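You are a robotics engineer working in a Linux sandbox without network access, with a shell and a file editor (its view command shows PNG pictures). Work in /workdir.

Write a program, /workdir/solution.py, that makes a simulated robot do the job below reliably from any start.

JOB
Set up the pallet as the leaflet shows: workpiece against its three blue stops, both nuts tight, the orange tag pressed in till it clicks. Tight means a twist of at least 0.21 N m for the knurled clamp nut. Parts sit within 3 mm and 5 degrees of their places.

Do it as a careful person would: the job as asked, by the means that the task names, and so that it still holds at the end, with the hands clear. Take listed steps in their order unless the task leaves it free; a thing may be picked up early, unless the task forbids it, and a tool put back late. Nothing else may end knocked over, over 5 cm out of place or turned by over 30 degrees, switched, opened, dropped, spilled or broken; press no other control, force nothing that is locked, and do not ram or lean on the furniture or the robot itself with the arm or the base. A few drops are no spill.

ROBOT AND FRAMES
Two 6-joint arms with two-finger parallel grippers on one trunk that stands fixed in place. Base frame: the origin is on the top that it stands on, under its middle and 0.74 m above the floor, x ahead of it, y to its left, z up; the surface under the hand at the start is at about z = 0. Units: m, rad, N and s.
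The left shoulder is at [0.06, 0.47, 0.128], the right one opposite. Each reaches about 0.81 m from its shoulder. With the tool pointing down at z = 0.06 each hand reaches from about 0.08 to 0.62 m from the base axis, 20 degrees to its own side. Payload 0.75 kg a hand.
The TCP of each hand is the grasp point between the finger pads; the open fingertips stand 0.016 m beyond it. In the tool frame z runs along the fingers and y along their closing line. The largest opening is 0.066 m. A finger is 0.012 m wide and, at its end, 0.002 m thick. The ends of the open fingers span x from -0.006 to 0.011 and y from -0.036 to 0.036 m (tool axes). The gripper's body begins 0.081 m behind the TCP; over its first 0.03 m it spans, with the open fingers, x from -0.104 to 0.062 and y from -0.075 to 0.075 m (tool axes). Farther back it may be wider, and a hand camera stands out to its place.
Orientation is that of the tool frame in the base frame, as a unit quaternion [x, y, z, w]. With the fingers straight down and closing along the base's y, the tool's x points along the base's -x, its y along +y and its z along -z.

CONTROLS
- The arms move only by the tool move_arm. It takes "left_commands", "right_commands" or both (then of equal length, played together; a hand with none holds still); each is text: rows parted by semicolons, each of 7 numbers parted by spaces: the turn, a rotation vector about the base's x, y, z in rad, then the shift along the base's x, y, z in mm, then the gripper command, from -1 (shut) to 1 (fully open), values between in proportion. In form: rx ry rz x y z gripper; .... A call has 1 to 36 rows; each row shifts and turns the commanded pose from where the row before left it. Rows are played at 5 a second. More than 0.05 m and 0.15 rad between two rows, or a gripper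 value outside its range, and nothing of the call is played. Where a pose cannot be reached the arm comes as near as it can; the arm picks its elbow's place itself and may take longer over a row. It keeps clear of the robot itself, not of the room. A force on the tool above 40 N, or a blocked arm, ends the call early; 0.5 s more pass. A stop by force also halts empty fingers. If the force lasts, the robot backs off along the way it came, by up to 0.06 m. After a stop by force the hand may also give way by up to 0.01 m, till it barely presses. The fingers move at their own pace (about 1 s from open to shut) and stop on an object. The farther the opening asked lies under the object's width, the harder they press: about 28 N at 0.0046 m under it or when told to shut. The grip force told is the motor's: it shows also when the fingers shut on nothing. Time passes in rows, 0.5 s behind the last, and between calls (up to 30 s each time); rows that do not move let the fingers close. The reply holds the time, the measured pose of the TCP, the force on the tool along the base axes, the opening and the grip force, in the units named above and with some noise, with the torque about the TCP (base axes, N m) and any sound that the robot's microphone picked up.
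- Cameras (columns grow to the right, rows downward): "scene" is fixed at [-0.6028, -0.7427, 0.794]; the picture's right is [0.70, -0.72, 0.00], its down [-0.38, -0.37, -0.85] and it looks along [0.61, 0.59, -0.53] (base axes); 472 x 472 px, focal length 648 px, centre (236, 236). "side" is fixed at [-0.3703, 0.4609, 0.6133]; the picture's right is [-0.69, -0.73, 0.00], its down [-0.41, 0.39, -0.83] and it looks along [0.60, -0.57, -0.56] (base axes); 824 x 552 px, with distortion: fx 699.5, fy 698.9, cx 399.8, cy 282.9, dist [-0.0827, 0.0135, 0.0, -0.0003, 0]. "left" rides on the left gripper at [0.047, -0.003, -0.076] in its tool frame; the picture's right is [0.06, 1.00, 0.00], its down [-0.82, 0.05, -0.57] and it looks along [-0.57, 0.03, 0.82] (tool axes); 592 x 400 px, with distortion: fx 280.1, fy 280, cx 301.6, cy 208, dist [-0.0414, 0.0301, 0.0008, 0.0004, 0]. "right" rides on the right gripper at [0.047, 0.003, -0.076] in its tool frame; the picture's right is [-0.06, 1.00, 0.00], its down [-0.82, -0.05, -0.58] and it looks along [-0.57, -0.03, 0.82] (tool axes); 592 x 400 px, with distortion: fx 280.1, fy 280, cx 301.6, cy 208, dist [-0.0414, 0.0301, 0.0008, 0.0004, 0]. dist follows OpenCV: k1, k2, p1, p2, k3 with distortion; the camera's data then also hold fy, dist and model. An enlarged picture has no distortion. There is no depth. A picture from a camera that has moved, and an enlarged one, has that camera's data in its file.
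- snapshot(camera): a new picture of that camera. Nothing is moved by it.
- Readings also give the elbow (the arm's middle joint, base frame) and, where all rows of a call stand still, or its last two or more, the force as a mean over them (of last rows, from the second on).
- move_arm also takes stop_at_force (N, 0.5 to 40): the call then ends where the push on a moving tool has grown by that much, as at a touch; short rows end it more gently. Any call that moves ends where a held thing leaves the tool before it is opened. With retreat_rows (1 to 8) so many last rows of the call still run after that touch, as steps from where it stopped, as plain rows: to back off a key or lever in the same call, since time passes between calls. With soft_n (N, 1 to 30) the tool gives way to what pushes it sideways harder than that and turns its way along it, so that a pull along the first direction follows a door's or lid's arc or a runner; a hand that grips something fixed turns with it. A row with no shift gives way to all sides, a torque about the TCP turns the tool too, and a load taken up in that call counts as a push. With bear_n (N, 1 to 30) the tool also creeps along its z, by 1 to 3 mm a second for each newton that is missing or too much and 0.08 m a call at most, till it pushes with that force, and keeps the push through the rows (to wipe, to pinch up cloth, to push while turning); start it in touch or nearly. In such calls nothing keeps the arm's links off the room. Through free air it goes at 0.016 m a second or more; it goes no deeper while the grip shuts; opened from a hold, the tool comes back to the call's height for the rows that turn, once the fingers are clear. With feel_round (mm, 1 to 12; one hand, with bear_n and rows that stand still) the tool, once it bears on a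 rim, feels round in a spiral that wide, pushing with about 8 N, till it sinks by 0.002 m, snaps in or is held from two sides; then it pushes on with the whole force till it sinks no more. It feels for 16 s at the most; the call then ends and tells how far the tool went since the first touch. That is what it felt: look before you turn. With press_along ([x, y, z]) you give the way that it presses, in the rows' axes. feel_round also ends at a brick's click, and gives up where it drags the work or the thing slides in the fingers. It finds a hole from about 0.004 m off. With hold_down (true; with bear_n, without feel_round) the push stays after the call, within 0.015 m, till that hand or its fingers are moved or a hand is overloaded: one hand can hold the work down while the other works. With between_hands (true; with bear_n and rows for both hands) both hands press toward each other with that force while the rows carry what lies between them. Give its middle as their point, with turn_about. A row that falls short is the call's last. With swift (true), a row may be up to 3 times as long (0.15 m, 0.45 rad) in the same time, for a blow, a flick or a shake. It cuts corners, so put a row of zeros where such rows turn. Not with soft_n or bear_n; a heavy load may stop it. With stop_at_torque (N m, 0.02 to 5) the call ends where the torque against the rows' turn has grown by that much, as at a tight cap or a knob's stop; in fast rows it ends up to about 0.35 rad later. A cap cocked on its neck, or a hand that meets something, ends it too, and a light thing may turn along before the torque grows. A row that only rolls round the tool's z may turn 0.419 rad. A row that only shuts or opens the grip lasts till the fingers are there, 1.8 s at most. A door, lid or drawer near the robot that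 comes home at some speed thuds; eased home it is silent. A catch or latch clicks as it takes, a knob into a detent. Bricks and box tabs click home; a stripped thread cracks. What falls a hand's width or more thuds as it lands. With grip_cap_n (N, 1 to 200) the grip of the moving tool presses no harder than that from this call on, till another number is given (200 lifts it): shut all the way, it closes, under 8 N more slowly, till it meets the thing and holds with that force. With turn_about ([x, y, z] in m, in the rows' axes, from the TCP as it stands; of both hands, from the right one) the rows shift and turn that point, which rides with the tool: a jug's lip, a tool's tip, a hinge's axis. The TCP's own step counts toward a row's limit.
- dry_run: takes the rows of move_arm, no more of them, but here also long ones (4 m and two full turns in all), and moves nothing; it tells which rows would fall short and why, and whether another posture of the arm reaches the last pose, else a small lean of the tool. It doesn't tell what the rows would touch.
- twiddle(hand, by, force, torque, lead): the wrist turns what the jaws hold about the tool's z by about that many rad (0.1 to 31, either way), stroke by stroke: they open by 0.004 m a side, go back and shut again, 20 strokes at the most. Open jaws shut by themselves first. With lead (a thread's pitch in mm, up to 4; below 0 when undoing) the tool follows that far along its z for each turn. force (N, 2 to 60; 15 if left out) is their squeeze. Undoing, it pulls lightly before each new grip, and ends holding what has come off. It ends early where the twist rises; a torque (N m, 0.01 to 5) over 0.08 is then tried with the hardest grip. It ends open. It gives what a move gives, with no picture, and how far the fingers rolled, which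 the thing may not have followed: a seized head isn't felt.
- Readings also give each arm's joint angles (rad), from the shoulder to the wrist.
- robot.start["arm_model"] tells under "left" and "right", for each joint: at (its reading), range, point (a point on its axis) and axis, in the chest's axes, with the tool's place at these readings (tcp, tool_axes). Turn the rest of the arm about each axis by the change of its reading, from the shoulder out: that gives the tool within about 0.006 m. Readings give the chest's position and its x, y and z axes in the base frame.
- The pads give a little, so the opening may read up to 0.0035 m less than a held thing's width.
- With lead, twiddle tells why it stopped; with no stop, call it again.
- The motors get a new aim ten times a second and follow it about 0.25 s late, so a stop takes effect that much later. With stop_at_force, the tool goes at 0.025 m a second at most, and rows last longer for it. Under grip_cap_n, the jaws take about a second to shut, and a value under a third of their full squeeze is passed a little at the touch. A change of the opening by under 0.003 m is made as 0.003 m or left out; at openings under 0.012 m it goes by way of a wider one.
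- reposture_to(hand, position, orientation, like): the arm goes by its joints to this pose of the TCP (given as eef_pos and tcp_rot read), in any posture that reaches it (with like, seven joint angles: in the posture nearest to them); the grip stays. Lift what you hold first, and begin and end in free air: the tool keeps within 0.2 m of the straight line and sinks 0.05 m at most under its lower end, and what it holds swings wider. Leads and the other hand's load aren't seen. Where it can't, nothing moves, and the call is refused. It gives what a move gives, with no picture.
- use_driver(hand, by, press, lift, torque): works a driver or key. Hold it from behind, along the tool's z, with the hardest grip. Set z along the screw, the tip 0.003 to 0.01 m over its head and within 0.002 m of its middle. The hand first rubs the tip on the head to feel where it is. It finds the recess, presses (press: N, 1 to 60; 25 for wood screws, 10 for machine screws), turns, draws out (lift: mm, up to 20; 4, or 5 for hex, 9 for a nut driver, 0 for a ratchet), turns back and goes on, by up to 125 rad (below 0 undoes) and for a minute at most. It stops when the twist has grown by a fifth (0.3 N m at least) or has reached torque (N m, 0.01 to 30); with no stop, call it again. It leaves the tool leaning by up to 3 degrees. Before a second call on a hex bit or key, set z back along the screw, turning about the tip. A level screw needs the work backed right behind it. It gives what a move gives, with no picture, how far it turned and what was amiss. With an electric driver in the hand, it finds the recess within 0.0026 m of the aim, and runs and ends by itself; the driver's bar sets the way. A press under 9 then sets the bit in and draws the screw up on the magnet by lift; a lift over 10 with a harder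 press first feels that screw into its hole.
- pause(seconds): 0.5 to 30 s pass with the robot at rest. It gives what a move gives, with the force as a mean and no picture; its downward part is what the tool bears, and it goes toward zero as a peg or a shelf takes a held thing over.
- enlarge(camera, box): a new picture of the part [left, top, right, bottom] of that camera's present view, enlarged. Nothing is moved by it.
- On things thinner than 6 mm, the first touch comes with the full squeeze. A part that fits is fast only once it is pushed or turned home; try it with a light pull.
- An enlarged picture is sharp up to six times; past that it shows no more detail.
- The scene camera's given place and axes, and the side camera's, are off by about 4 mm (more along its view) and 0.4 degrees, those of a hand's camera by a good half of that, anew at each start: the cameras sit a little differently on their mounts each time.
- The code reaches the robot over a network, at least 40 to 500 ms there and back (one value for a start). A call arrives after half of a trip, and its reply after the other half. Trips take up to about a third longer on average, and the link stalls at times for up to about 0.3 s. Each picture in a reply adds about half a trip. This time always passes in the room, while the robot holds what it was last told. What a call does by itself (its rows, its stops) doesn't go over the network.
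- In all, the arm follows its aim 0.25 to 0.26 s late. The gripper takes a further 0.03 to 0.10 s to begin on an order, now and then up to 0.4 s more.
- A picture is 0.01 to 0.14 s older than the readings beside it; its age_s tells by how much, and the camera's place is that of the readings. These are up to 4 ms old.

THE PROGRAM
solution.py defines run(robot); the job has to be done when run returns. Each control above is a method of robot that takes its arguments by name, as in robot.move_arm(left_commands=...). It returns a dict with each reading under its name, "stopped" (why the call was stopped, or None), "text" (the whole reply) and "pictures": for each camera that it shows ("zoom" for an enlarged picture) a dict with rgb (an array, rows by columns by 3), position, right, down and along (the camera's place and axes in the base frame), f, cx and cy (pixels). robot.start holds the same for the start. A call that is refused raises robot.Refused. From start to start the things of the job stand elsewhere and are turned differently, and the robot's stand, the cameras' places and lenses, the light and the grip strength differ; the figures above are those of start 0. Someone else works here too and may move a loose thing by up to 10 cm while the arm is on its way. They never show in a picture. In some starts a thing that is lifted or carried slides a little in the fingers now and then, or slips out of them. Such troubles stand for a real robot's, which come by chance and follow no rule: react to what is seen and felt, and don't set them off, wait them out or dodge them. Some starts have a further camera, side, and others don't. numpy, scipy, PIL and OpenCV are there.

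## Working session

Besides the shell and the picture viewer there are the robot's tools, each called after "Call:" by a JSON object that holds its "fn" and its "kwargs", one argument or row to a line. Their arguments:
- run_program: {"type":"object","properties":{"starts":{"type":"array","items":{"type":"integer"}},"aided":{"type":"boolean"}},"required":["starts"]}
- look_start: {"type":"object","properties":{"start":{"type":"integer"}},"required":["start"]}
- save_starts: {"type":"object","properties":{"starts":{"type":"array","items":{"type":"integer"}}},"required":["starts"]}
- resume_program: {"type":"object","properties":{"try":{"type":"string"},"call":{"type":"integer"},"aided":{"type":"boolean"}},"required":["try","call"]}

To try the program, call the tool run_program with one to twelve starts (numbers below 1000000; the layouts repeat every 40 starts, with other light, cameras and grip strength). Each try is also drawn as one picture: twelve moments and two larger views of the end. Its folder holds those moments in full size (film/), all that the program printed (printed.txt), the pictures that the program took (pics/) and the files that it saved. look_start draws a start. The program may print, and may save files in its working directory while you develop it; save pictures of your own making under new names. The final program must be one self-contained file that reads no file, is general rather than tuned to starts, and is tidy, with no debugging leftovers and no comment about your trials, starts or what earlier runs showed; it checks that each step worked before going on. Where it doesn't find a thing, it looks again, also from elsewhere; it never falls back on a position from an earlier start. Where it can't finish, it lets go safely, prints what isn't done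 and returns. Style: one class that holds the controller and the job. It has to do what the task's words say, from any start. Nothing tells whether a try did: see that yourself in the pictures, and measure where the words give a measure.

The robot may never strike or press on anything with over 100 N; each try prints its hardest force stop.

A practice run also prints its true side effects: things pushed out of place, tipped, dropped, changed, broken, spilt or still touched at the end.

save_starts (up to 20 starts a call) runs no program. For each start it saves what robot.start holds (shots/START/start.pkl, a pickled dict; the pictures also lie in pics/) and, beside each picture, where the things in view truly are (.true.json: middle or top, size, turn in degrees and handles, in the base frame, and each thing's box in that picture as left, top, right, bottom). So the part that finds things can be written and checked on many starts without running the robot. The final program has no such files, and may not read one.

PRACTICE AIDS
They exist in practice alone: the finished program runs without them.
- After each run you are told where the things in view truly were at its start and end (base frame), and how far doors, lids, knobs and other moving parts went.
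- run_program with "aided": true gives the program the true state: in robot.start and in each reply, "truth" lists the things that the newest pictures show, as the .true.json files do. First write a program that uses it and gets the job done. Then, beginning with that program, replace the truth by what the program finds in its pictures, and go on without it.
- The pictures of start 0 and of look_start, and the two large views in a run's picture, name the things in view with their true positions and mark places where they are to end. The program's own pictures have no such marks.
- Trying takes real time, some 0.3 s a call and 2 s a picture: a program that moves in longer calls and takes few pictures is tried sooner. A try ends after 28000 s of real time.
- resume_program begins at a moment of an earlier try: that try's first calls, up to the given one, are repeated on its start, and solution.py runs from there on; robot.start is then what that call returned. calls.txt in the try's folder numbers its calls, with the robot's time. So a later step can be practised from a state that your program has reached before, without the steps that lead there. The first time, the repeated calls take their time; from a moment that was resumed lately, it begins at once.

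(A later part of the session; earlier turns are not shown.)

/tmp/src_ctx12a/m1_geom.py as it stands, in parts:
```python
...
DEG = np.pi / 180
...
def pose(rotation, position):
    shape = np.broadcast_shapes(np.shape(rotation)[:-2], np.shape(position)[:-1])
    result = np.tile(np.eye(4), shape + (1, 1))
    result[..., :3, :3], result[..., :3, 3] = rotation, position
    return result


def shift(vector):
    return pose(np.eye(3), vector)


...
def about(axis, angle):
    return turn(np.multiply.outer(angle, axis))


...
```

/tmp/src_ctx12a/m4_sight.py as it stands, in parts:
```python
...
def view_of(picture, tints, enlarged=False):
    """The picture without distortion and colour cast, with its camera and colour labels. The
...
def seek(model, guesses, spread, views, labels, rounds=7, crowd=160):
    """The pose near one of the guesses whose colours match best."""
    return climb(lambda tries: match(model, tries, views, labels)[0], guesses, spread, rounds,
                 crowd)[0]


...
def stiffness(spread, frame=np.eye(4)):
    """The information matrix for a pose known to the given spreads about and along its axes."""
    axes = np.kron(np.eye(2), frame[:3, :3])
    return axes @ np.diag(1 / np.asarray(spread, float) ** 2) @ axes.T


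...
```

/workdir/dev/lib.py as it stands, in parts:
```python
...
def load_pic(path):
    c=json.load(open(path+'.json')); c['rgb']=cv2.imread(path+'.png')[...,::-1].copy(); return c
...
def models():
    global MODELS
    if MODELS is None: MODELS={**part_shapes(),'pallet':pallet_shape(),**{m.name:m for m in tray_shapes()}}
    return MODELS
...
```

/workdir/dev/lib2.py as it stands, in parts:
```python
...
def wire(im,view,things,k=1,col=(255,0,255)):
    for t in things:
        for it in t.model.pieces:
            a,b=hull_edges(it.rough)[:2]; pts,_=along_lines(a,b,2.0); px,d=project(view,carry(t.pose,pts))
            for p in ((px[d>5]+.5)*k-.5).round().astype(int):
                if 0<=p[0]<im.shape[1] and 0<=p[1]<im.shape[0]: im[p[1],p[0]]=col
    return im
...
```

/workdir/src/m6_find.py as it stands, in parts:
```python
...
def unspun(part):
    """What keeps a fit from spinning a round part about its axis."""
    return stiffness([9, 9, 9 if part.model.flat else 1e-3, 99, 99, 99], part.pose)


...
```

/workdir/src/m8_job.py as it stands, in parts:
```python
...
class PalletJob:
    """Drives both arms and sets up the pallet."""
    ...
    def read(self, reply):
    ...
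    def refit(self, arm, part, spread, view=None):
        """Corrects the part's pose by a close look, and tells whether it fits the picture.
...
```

View /tmp/before.png

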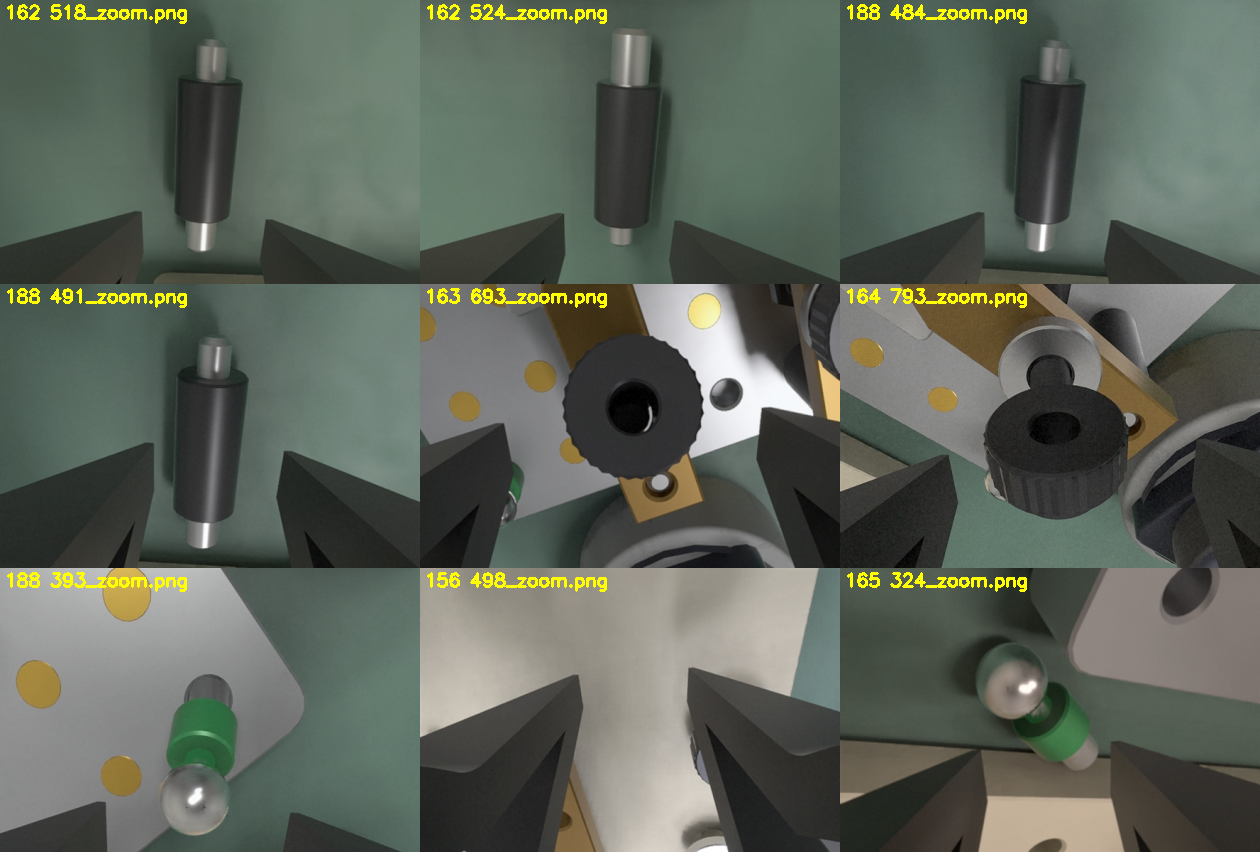

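```bash
cd /workdir; ls -t /tmp/*.py | head -8; f=$(grep -l reverse /tmp/*.py | xargs ls -t | grep -v '/e.py' | head -1); echo $f; cat $f; grep -n "reverse" src/*.py
```

```text
/tmp/before.py
/tmp/e.py
/tmp/a.py
/tmp/b.py
/tmp/chk.py
/tmp/mkv.py
/tmp/sheet.py
/tmp/e2.py
/tmp/b.py
exec(open('/workdir/dev/lib2.py').read())
def LOG(*a): pass
for run in sys.argv[1:]:
    R=raw_looks(run); J=job_of(run); out=[]; want={}
    F={int(f.split('/')[-1].split('_')[0]):f for f in glob.glob('/workdir/runs/%s/pics/*.png'%run)}
    tr=open('/workdir/runs/%s/trace.txt'%run).read().split('\n')
    for i,l in enumerate(tr):
        if ' refit heel post' in l:
            rest=[x for x in tr[i+1:i+4] if ' refit heel' not in x]
            kind='I' if rest and 'misfit heel' in rest[0] and 'misfit' in tr[i+1] else 'G' if rest and ' grip ' in rest[0] else None
            if kind: want[int(l.split()[0])]=kind
    for l in load_log(run,set(want))['looks']:
        if l[0] not in want: continue
        v=l[1]; T=things_of(l); a=[a for a in J.arms if a.name==v.arm][0]
        part=min([t for t in T if t.model.name=='heel post'],key=lambda t:norm(heart(t)-carry(l[3],FINGERTIP)))
        if heart(part)[2]>70: continue
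        J.surroundings=lambda arm,p:[t for t in T if t is not p]
        spread=stiffness([1e-3,1e-3,.1,3,3,.3])+unspun(part) if want[l[0]]=='G' else stiffness([0.01,0.01,1e-3,0.1,0.1,3],part.pose)
        J.refit(a,part,spread,v); s=part.support; part.pose=part.pose@part.model.reverse; J.refit(a,part,spread,v)
        out.append('%s%s %.2f/%.2f'%(want[l[0]],'l' if abs(part.pose[2,2])<.5 else '',s,part.support))
    print(run,' '.join(out),flush=True)
src/m3_things.py:63:    reverse = shift(heart) @ about(Z if flat else Y, np.pi) @ shift(-heart)
src/m3_things.py:64:    model = shape(name, pieces, marks, colour=colour, heart=heart, rests=rests, reverse=reverse,
src/m6_find.py:101:    cases = [(upright, 0, 0.1), (upright @ model.reverse, 0, 0.1 * model.flat), (first, 1, 0.0)]
src/m6_find.py:103:        cases += [(first @ model.reverse, 1, 0.0)]
src/m6_find.py:106:        cases += [(lying, 0, 0.05), (lying @ model.reverse, 0, 0.05)]
src/m6_find.py:197:        part.pose = part.pose @ part.model.reverse
src/m8_job.py:308:            seen, support, part.pose = part.pose, part.support, part.pose @ part.model.reverse
```

```bash
cd /workdir; cat dev/lib2.py | head -50; sed -n 55,68p src/m3_things.py; grep -n "def view_of" -A32 src/m4_sight.py; grep -n "def seek" -A22 src/m6_find.py src/m4_sight.py; grep -n "def unspun" -A8 src/*.py; cat runs/056_start162/pics/518_zoom.json
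```

```text
exec(open('/workdir/dev/lib.py').read()); exec(open('/workdir/dev/spy.py').read())
PalletJob.look=_look
def LOG(*a): print(*[str(x).replace('\n','') for x in a])
def load_log(run,calls=None):
    L=pickle.load(open('/workdir/runs/%s/log.pkl'%run,'rb')); tints={'left':[],'right':[]}; keep=[]
    if L['base']:
        try: tints={a.name:list(a.tints) for a in job_of(run).arms}
        except Exception: pass
    F=sorted((f for f in glob.glob('/workdir/runs/%s/pics/*.png'%run) if not f.split('/')[-1].startswith('000') and 'scene' not in f),key=lambda f:int(f.split('/')[-1].split('_')[0]))
    assert len(F)>=len(L['looks']),(len(F),len(L['looks']))
    for l,f in zip(L['looks'],F[-len(L['looks']):]):
        v=l[1]
        if calls is not None and l[0] not in calls and (len(tints[v.arm])>11 or "zoom" in f): continue
        p=load_pic(f[:-4])
        w=view_of(p,tints[v.arm],'zoom' in f); v.rgb,v.labels=w.rgb,w.labels
        v.labels[covered(v,l[3],hand_shape(round(l[4])).pieces[:4],0.012)]=HIDDEN; keep.append(l)
    L['looks']=keep
    return L
def cps(run): return sorted(int(f.split('cp')[-1][:-4]) for f in glob.glob('/workdir/runs/%s/cp*.pkl'%run))
def job_of(run,n=None): return load_job(run,n or cps(run)[0],models())
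def survey_views(run,n=None):
    """the survey's views with calibrated poses"""
    J=job_of(run); n=n or cps(run)[0]; V=[]
    for l in load_log(run,range(n+1))['looks']:
        if l[0]<=n:
            v=l[1]; a=[a for a in J.arms if a.name==v.arm][0]; v.arm=a; v.pose=J.outlook(a,forward(a.links,v.joints)).pose; V.append(v)
    return J,V
def wire(im,view,things,k=1,col=(255,0,255)):
    for t in things:
        for it in t.model.pieces:
            a,b=hull_edges(it.rough)[:2]; pts,_=along_lines(a,b,2.0); px,d=project(view,carry(t.pose,pts))
            for p in ((px[d>5]+.5)*k-.5).round().astype(int):
                if 0<=p[0]<im.shape[1] and 0<=p[1]<im.shape[0]: im[p[1],p[0]]=col
    return im
def scene_view(run):
    return view_of(load_pic(sorted(glob.glob('/workdir/runs/%s/pics/*scene.png'%run))[-1][:-4]),[])
def looks_at(run,calls):
    L=load_log(run,set(calls))['looks']; return [l for l in L if l[0] in calls]
def raw_looks(run): return pickle.load(open('/workdir/runs/%s/log.pkl'%run,'rb'))['looks']
def things_of(l,names=None):
    M=models(); return [Record(model=M[n],pose=p) for n,p in l[2] if n in M and (names is None or n in names)]
def pic(l,w=444,names=(),things=None):
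    v=l[1]; im=np.clip(v.rgb,0,255).astype(np.uint8).copy(); k=w/im.shape[1]; im=cv2.resize(im,None,fx=k,fy=k)
    wire(im,v,things if things is not None else things_of(l,names),k); cv2.putText(im,str(l[0]),(5,20),0,.6,(255,255,0),2); return im
def calls(run,a,b):
    L=pickle.load(open('/workdir/runs/%s/log.pkl'%run,'rb'))
    for k,(n,kw,r) in enumerate(L['calls'],L['base']+1):
        if a<=k<=b and 'clock' in r and n not in('snapshot','enlarge'):
            h='left' if 'left_commands' in kw or kw.get('hand')=='left' else 'right'
            rows=np.array([x.split() for x in kw.get(h+'_commands','0 0 0 0 0 0 0').split(';')],float)

def part_shape(name, colour, pieces, holds, marks=(), flat=False, tilts=(55, 90)):
    """A loose part. Its origin is the middle of its seat, and its z points up once it is fitted.
    It is sought in each way that it may rest, about the heart of its main piece."""
    heart = pieces[0].centre
    angles = grid(np.arange(0, 360, 30), tilts)
    angles = np.vstack([angles] + [[(0, 0), (0, 180)]] * (not flat)) * DEG
    rests = about(Z, angles[:, 0]) @ about(X, angles[:, 1]) @ shift(-heart)
    reverse = shift(heart) @ about(Z if flat else Y, np.pi) @ shift(-heart)
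    model = shape(name, pieces, marks, colour=colour, heart=heart, rests=rests, reverse=reverse,
                  flat=flat)
    model.grasps = grasp_table(model, holds)
    return model

51:def view_of(picture, tints, enlarged=False):
52-    """The picture without distortion and colour cast, with its camera and colour labels. The
53-    tints that the bench has had in this camera are kept up to date, and tell the cast."""
54-    bench = None if enlarged else table_colour(picture["rgb"])
55-    tints += [] if bench is None else [bench / bench[1] / TABLE_TINT * TABLE_TINT[1]]
56-    cast = np.median(tints, axis=0) if tints else 1.0
57-    rgb, centre = picture["rgb"].astype(np.float32), np.array([picture["cx"], picture["cy"]]) - 0.5
58-    if any(picture.get("dist", ())):
59-        lens, plain = (np.array([[picture["f"], 0, centre[0]], [0, fy, centre[1]], [0, 0, 1]])
60-                       for fy in (picture["fy"], picture["f"]))
61-        maps = cv2.initUndistortRectifyMap(lens, np.array(picture["dist"], float), None, plain,
62-                                           rgb.shape[1::-1], cv2.CV_32FC1)
63-        rgb = cv2.remap(rgb, *maps, cv2.INTER_CUBIC, borderMode=cv2.BORDER_REPLICATE)
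64-    rgb = cv2.GaussianBlur(rgb / np.float32(cast), (0, 0), 0.7)
65-    bench = table_colour(rgb)
66-    rgb *= 1.0 if bench is None else np.clip(TABLE_TINT[1] / bench[1], 0.8, 1.4)
67-    return Record(pose=camera_of(picture), rgb=rgb, labels=colour_labels(rgb), focal=picture["f"],
68-                  centre=centre)
69-
70-
71-def project(view, points):
72-    """Pixels and depths of points."""
73-    local = (points - view.pose[:3, 3]) @ view.pose[:3, :3]
74-    depth = np.maximum(local[..., 2], 1.0)
75-    return local[..., :2] / depth[..., None] * view.focal + view.centre, depth
76-
77-
78-def rays_through(view, pixels):
79-    """The step along each pixel's ray that takes it one unit of depth from the camera."""
80-    return np.c_[(pixels - view.centre) / view.focal, np.ones(len(pixels))] @ view.pose[:3, :3].T
81-
82-
83-def framed(view, pixels, border=0):
src/m4_sight.py:150:def seek(model, guesses, spread, views, labels, rounds=7, crowd=160):
src/m4_sight.py-151-    """The pose near one of the guesses whose colours match best."""
src/m4_sight.py-152-    return climb(lambda tries: match(model, tries, views, labels)[0], guesses, spread, rounds,
src/m4_sight.py-153-                 crowd)[0]
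src/m4_sight.py-154-
src/m4_sight.py-155-
src/m4_sight.py:156:def seek_rim(model, guesses, spread, views):
src/m4_sight.py-157-    """The same for a part that its colour doesn't set off: the edges of its top face have to run
src/m4_sight.py-158-    along edges in the pictures. Directions are complex numbers, squared to drop their sign."""
src/m4_sight.py-159-    top = np.nonzero(abs(model.edges.points[:, 2] - model.pieces[0].corners[:, 2].max()) < 0.1)[0]
src/m4_sight.py-160-    top = top[np.linspace(0, len(top) - 1, 48).astype(int)]
src/m4_sight.py-161-    ends = np.array([model.edges.points[top], model.edges.points[top] + model.edges.tangents[top]])
src/m4_sight.py-162-    fields = []
src/m4_sight.py-163-    for view in views:
src/m4_sight.py-164-        down, right = np.gradient(np.log(view.rgb.mean(axis=2).clip(0) + 30))
src/m4_sight.py-165-        runs = (down - 1j * right) ** 2 * (view.labels != HIDDEN)
src/m4_sight.py-166-        fields.append(gaussian_filter(runs / (abs(runs) + 0.025 ** 2), 1.5))
src/m4_sight.py-167-
src/m4_sight.py-168-    def score(tries):
src/m4_sight.py-169-        starts, stops, total = carry(tries, ends[0]), carry(tries, ends[1]), 0
src/m4_sight.py-170-        for view, field in zip(views, fields):
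src/m4_sight.py-171-            pixels = project(view, starts)[0]
src/m4_sight.py-172-            runs = ((project(view, stops)[0] - pixels) @ [1, 1j] + 1e-6) ** 2
src/m4_sight.py-173-            inside = framed(view, pixels)
src/m4_sight.py-174-            columns, rows = np.moveaxis((pixels * inside[..., None] + 0.5).astype(int), -1, 0)
src/m4_sight.py-175-            total = total + np.sum((field[rows, columns] * abs(runs) / runs).real * inside, axis=1)
src/m4_sight.py-176-        return total
src/m4_sight.py-177-    return climb(score, guesses, spread, 9, 16000)[0]
src/m4_sight.py-178-
src/m6_find.py:12:def unspun(part):
src/m6_find.py-13-    """What keeps a fit from spinning a round part about its axis."""
src/m6_find.py-14-    return stiffness([9, 9, 9 if part.model.flat else 1e-3, 99, 99, 99], part.pose)
src/m6_find.py-15-
src/m6_find.py-16-
src/m6_find.py-17-def colour_cloud(colour, views, labels, heights, things=()):
src/m6_find.py-18-    """Points in free space that some view shows in this colour."""
src/m6_find.py-19-    dice, points = np.random.default_rng(0), []
src/m6_find.py-20-    for view, picture in zip(views, labels):
{"position": [0.3437, 0.2255, 0.1433], "right": [-0.014, -0.9994, 0.0292], "down": [-0.8428, 0.0275, 0.5376], "along": [-0.5381, -0.0172, -0.8427], "f": 599.2, "cx": 291.0, "cy": 443.8, "age_s": 0.035}
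```

```bash
cd /workdir; cat > /tmp/c.py <<'EOF'
exec(open('/workdir/dev/lib2.py').read())
def LOG(*a): pass
M=models(); m=M['heel post']
J=PalletJob.__new__(PalletJob); J.surroundings=lambda a,p:[]
tiles=[]
for s,ns,c in ((162,(518,524,531),(310,226,9)),(188,(484,489,491,497),(309,203,9))):
    d=f'/workdir/runs/056_start{s}/pics/'
    P=sorted(glob.glob(d+'*.png'),key=lambda f:int(f.split('/')[-1].split('_')[0]))
    tints=[]
    for f in [f for f in P[4:] if 'left' in f][:10]: view_of(load_pic(f[:-4]),tints)
    Z_=[f for f in P if 'zoom' in f and ns[0]<=int(f.split('/')[-1].split('_')[0])<=ns[0]+16]
    for f in Z_[:4]:
        v=view_of(load_pic(f[:-4]),list(tints),True)
        g=np.array([shift(np.array(c,float))@about(Z,a*DEG)@about(X,90*DEG)@shift(-m.heart) for a in (0,180)])
        best=[]
        for k in (0,1):
            p=Record(model=m,pose=seek(m,g[k:k+1],np.array([.03,.03,.06,10,10,3]),[v],[v.labels]))
            sp=stiffness([.02,.02,.1,3,3,3])+unspun(p)
            for _ in range(2): J.refit(None,p,sp,v)
            best.append((p.support,p.pose))
        sup,true=max(best,key=lambda b:b[0]); out=[]
        for off in (-5,-4,-3,-2,0,2,3,4,5):
            p=Record(model=m,pose=true@shift([0,0,off])); sp=stiffness([1e-3,1e-3,.1,3,3,.3])+unspun(p)
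            J.refit(None,p,sp,v); a=p.support; p.pose=p.pose@m.reverse; J.refit(None,p,sp,v); b=p.support
            p.pose=p.pose@m.reverse; J.refit(None,p,sp,v)
            out.append('%.2f/%.2f/%.2f'%(a,b,p.support))
        print(s,f.split('/')[-1],'%.2f %.2f'%(best[0][0],best[1][0]),true[:3,2].round(1),' '.join(out),flush=True)
        im=np.clip(v.rgb,0,255).astype('uint8').copy(); tiles.append(cv2.resize(wire(im,v,[Record(model=m,pose=true)]),(370,250)))
while len(tiles)%4: tiles.append(tiles[0]*0)
cv2.imwrite('/tmp/c.png',np.vstack([np.hstack(tiles[i:i+4]) for i in range(0,len(tiles),4)])[...,::-1])
EOF
rm -f /tmp/c.png; timeout 200 python3 /tmp/c.py
```

```text
162 518_zoom.png 0.04 0.71 [0.1 1.  0. ] 0.71/0.76/0.82 0.73/0.79/0.85 0.76/0.79/0.82 0.78/0.82/0.82 0.80/0.83/0.81 0.82/0.82/0.85 0.82/0.82/0.85 0.82/0.84/0.85 0.85/0.83/0.81
162 524_zoom.png 0.10 0.11 [-0.2  1.  -0. ] 0.02/0.00/0.02 0.02/0.00/0.02 0.02/0.00/0.02 0.02/0.00/0.02 0.04/0.01/0.04 0.11/0.03/0.11 0.11/0.05/0.11 0.10/0.03/0.10 0.11/0.03/0.11
162 530_zoom.png 0.15 0.18 [ 0.   1.  -0.1] 0.16/0.17/0.16 0.16/0.18/0.16 0.16/0.17/0.16 0.16/0.17/0.16 0.16/0.17/0.16 0.16/0.17/0.16 0.17/0.17/0.17 0.07/0.07/0.07 0.07/0.07/0.07
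162 532_zoom.png 0.02 0.08 [-0.1  1.  -0. ] 0.08/0.08/0.08 0.08/0.07/0.08 0.08/0.07/0.08 0.07/0.07/0.07 0.07/0.06/0.07 0.08/0.08/0.08 0.08/0.07/0.08 0.09/0.07/0.09 0.09/0.07/0.09
188 484_zoom.png 0.17 0.10 [ 0.1 -1.  -0. ] 0.18/0.18/0.18 0.17/0.17/0.17 0.17/0.17/0.17 0.17/0.17/0.17 0.18/0.18/0.18 0.18/0.17/0.18 0.11/0.11/0.11 0.11/0.11/0.11 0.11/0.11/0.11
188 491_zoom.png 0.07 0.06 [-0.1 -1.  -0. ] 0.03/0.04/0.03 0.07/0.04/0.07 0.06/0.05/0.06 0.06/0.06/0.06 0.17/0.06/0.17 0.04/0.08/0.04 0.21/0.08/0.21 0.20/0.08/0.20 0.15/0.08/0.15
188 497_zoom.png 0.09 0.10 [-0.1  1.  -0.1] 0.06/0.07/0.06 0.06/0.06/0.06 0.06/0.07/0.06 0.06/0.07/0.06 0.06/0.06/0.06 0.00/0.00/0.00 0.00/0.00/0.00 0.00/0.00/0.00 0.00/0.00/0.00
188 499_zoom.png 0.13 0.08 [ 0.1 -1.  -0.1] 0.12/0.12/0.12 0.12/0.12/0.12 0.12/0.12/0.12 0.12/0.12/0.12 0.10/0.13/0.10 0.11/0.11/0.11 0.11/0.12/0.11 0.11/0.12/0.11 0.11/0.11/0.11
```

View /tmp/c.png

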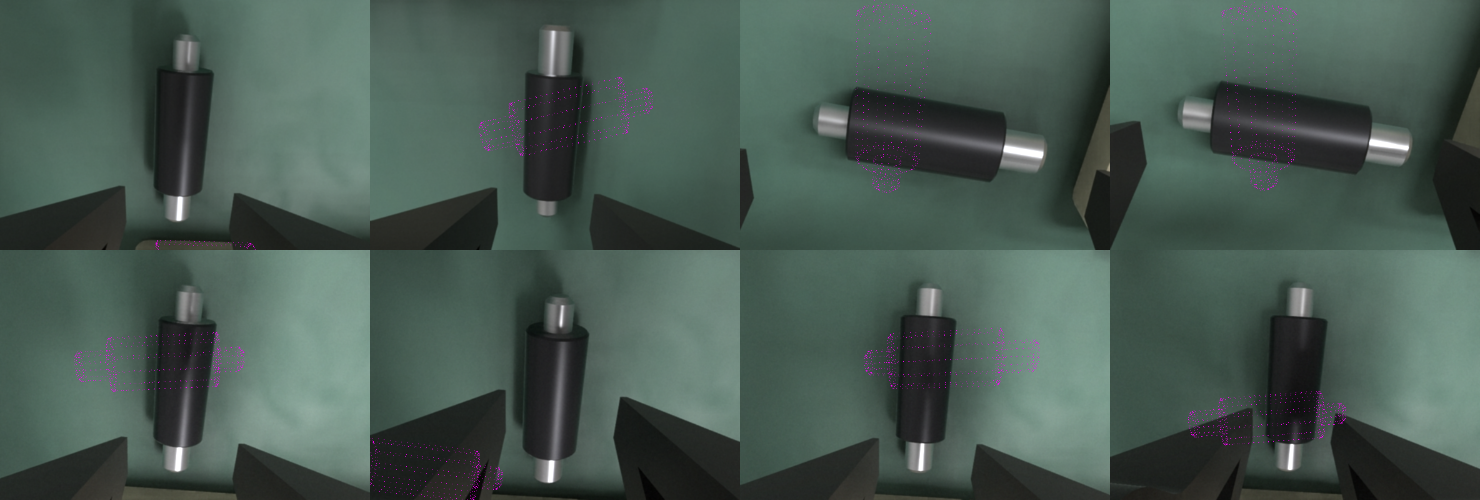

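```bash
cd /workdir; sed -i 's/for a in (0,180)/for a in (90,270)/' /tmp/c.py; rm -f /tmp/c.png; timeout 200 python3 /tmp/c.py
```

```text
162 518_zoom.png 0.80 0.75 [ 1.  -0.1  0. ] 0.60/0.74/0.78 0.78/0.75/0.78 0.78/0.75/0.78 0.79/0.75/0.78 0.80/0.75/0.79 0.80/0.75/0.79 0.81/0.75/0.79 0.80/0.75/0.79 0.58/0.75/0.79
162 524_zoom.png 0.84 0.79 [ 1.  -0.1  0. ] 0.65/0.78/0.84 0.84/0.78/0.84 0.84/0.78/0.84 0.84/0.78/0.84 0.84/0.78/0.84 0.84/0.78/0.84 0.84/0.78/0.84 0.56/0.55/0.57 0.57/0.55/0.57
162 530_zoom.png 0.84 0.79 [ 1.  -0.1  0.1] 0.62/0.80/0.91 0.91/0.80/0.92 0.91/0.80/0.91 0.91/0.80/0.91 0.91/0.80/0.90 0.91/0.80/0.91 0.91/0.80/0.91 0.91/0.80/0.90 0.53/0.53/0.53
162 532_zoom.png 0.27 0.81 [-1.   0.1 -0. ] 0.53/0.54/0.53 0.52/0.54/0.53 0.81/0.91/0.81 0.81/0.92/0.81 0.81/0.91/0.81 0.81/0.82/0.81 0.57/0.60/0.81 0.57/0.60/0.80 0.56/0.63/0.81
188 484_zoom.png 0.75 0.77 [-1.  0.  0.] 0.56/0.82/0.75 0.77/0.81/0.75 0.77/0.81/0.75 0.77/0.82/0.75 0.77/0.82/0.76 0.77/0.82/0.75 0.77/0.81/0.75 0.61/0.82/0.75 0.60/0.82/0.75
188 491_zoom.png 0.87 0.77 [ 1. -0.  0.] 0.48/0.47/0.48 0.87/0.74/0.87 0.87/0.74/0.87 0.87/0.74/0.87 0.87/0.74/0.87 0.87/0.73/0.87 0.87/0.74/0.87 0.87/0.73/0.87 0.59/0.76/0.87
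188 497_zoom.png 0.81 0.71 [ 1. -0. -0.] 0.57/0.57/0.77 0.81/0.71/0.78 0.81/0.72/0.78 0.81/0.71/0.78 0.80/0.71/0.79 0.81/0.71/0.78 0.80/0.72/0.79 0.59/0.71/0.78 0.52/0.53/0.52
188 499_zoom.png 0.80 0.30 [ 1. -0. -0.] 0.60/0.71/0.78 0.80/0.72/0.78 0.80/0.72/0.78 0.80/0.72/0.78 0.79/0.72/0.78 0.79/0.72/0.78 0.80/0.72/0.78 0.61/0.72/0.78 0.53/0.54/0.52
```

View /tmp/c.png

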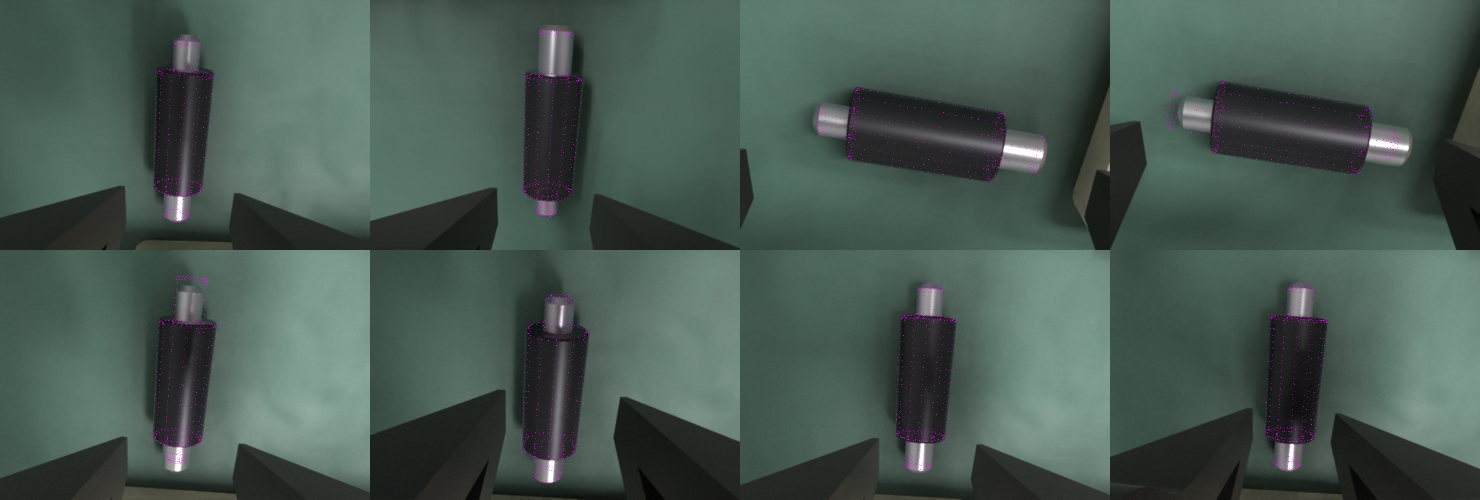

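```bash
cd /workdir; cmp solution.py runs/056_start161/solution.py && cmp solution.py dev/final_v3.py && echo same; grep -n -E "^(import|from|class|def run)" solution.py; grep -n -i -E "open\(|pickle|truth|LOG|MARK\(|trial|start [0-9]|debug|sleep" solution.py | grep -v "np.log" | head; grep -n "print(" solution.py; sed -n 1,14p solution.py
python3 - <<'EOF'
import glob,cv2,numpy as np
P=sorted(glob.glob('/workdir/runs/056_start161/pics/*.png'),key=lambda f:int(f.split('/')[-1].split('_')[0]))
P=[p for p in P if 'zoom' not in p and 'scene' not in p and 'side' not in p]
def red(f):
    im=cv2.imread(f).astype(int); b,g,r=im[...,0],im[...,1],im[...,2]
    m=((r>2*g)&(r>1.8*b)&(r>45)&(g<1.3*b+8)).astype('uint8'); n,_,st,_=cv2.connectedComponentsWithStats(m); a=sorted(st[1:,4],reverse=True)
    return a[2] if len(a)>2 else 0
late=[p for p in P if 400<int(p.split('/')[-1].split('_')[0])<520]
best=sorted(late,key=red)[-2:]; print(best)
cv2.imwrite('/tmp/p161.png',np.hstack([cv2.imread(f) for f in best]))
EOF
```

```text
same
6:from contextlib import suppress
7:from functools import lru_cache
8:from types import SimpleNamespace as Record
10:import cv2
11:import numpy as np
12:from scipy.ndimage import gaussian_filter
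13:from scipy.optimize import least_squares
14:from scipy.spatial import ConvexHull
15:from scipy.spatial.transform import Rotation
1157:class PalletJob:
2140:def run(robot):
268:def mark(colour, outline, height, facing=1, trust=1.0):
403:                marks.append(mark(DIM, circle(5.6, centre), 0, trust=0.2))
405:                marks.append(mark(BROWN, circle(5.35, centre), 0, trust=2.0))
413:                 [mark(OTHER, circle(5.4, centre), 0) for centre in holes], 2.0,
454:        return [mark(CREASE, circle(radius), height) for radius, height in rings]
464:                   [mark(OTHER, rounded(40, 29, 5, (-22, 7)), 24),
465:                    mark(OTHER, circle(12, (26, 7)), 24)], flat=True, tilts=[0]),
468:                   [mark(OTHER, circle(6.3), 12), mark(OTHER, circle(5.3, (-30, 0)), 12)],
485:                   [(12 * Z, 30, 6)], [mark(OTHER, circle(6), 18, trust=0.3)]),
487:                   [(3 * Z, 26, 1.5), (2.5 * Z, 26, 6)], [mark(OTHER, circle(5.8), 5, trust=0.3)]))}
2121:            print(f"{action.__name__.replace('_', ' ')}: {trouble}")
2137:        print("Not done: " + ", ".join(undone) if undone else "The pallet is set up.")
"""Set up a grid pallet as its leaflet shows, with two arms and their hand cameras.

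Lengths are in millimetres and angles in radians. Poses are 4 x 4 matrices; most helpers also
take stacks of them.
"""
from contextlib import suppress
from functools import lru_cache
from types import SimpleNamespace as Record

import cv2
import numpy as np
from scipy.ndimage import gaussian_filter
from scipy.optimize import least_squares
from scipy.spatial import ConvexHull
['/workdir/runs/056_start161/pics/411_right.png', '/workdir/runs/056_start161/pics/413_right.png']
```

View /tmp/p161.png

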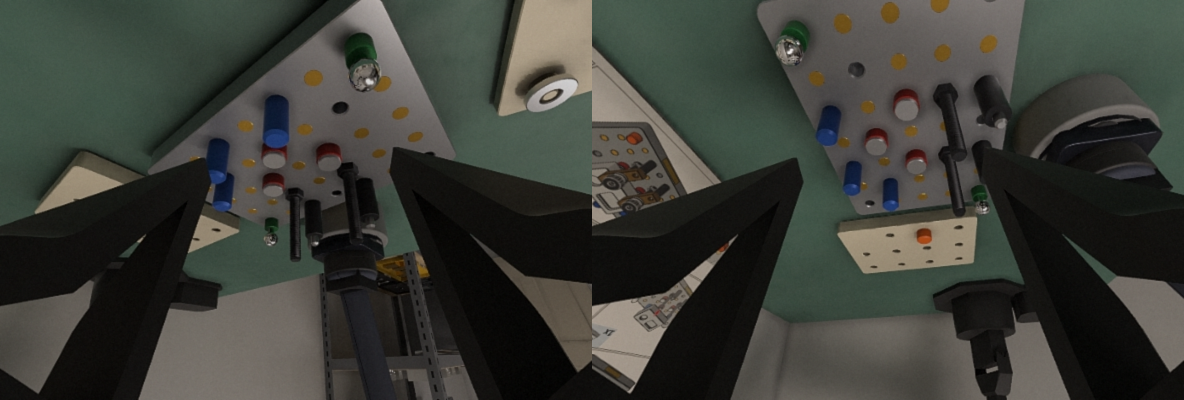

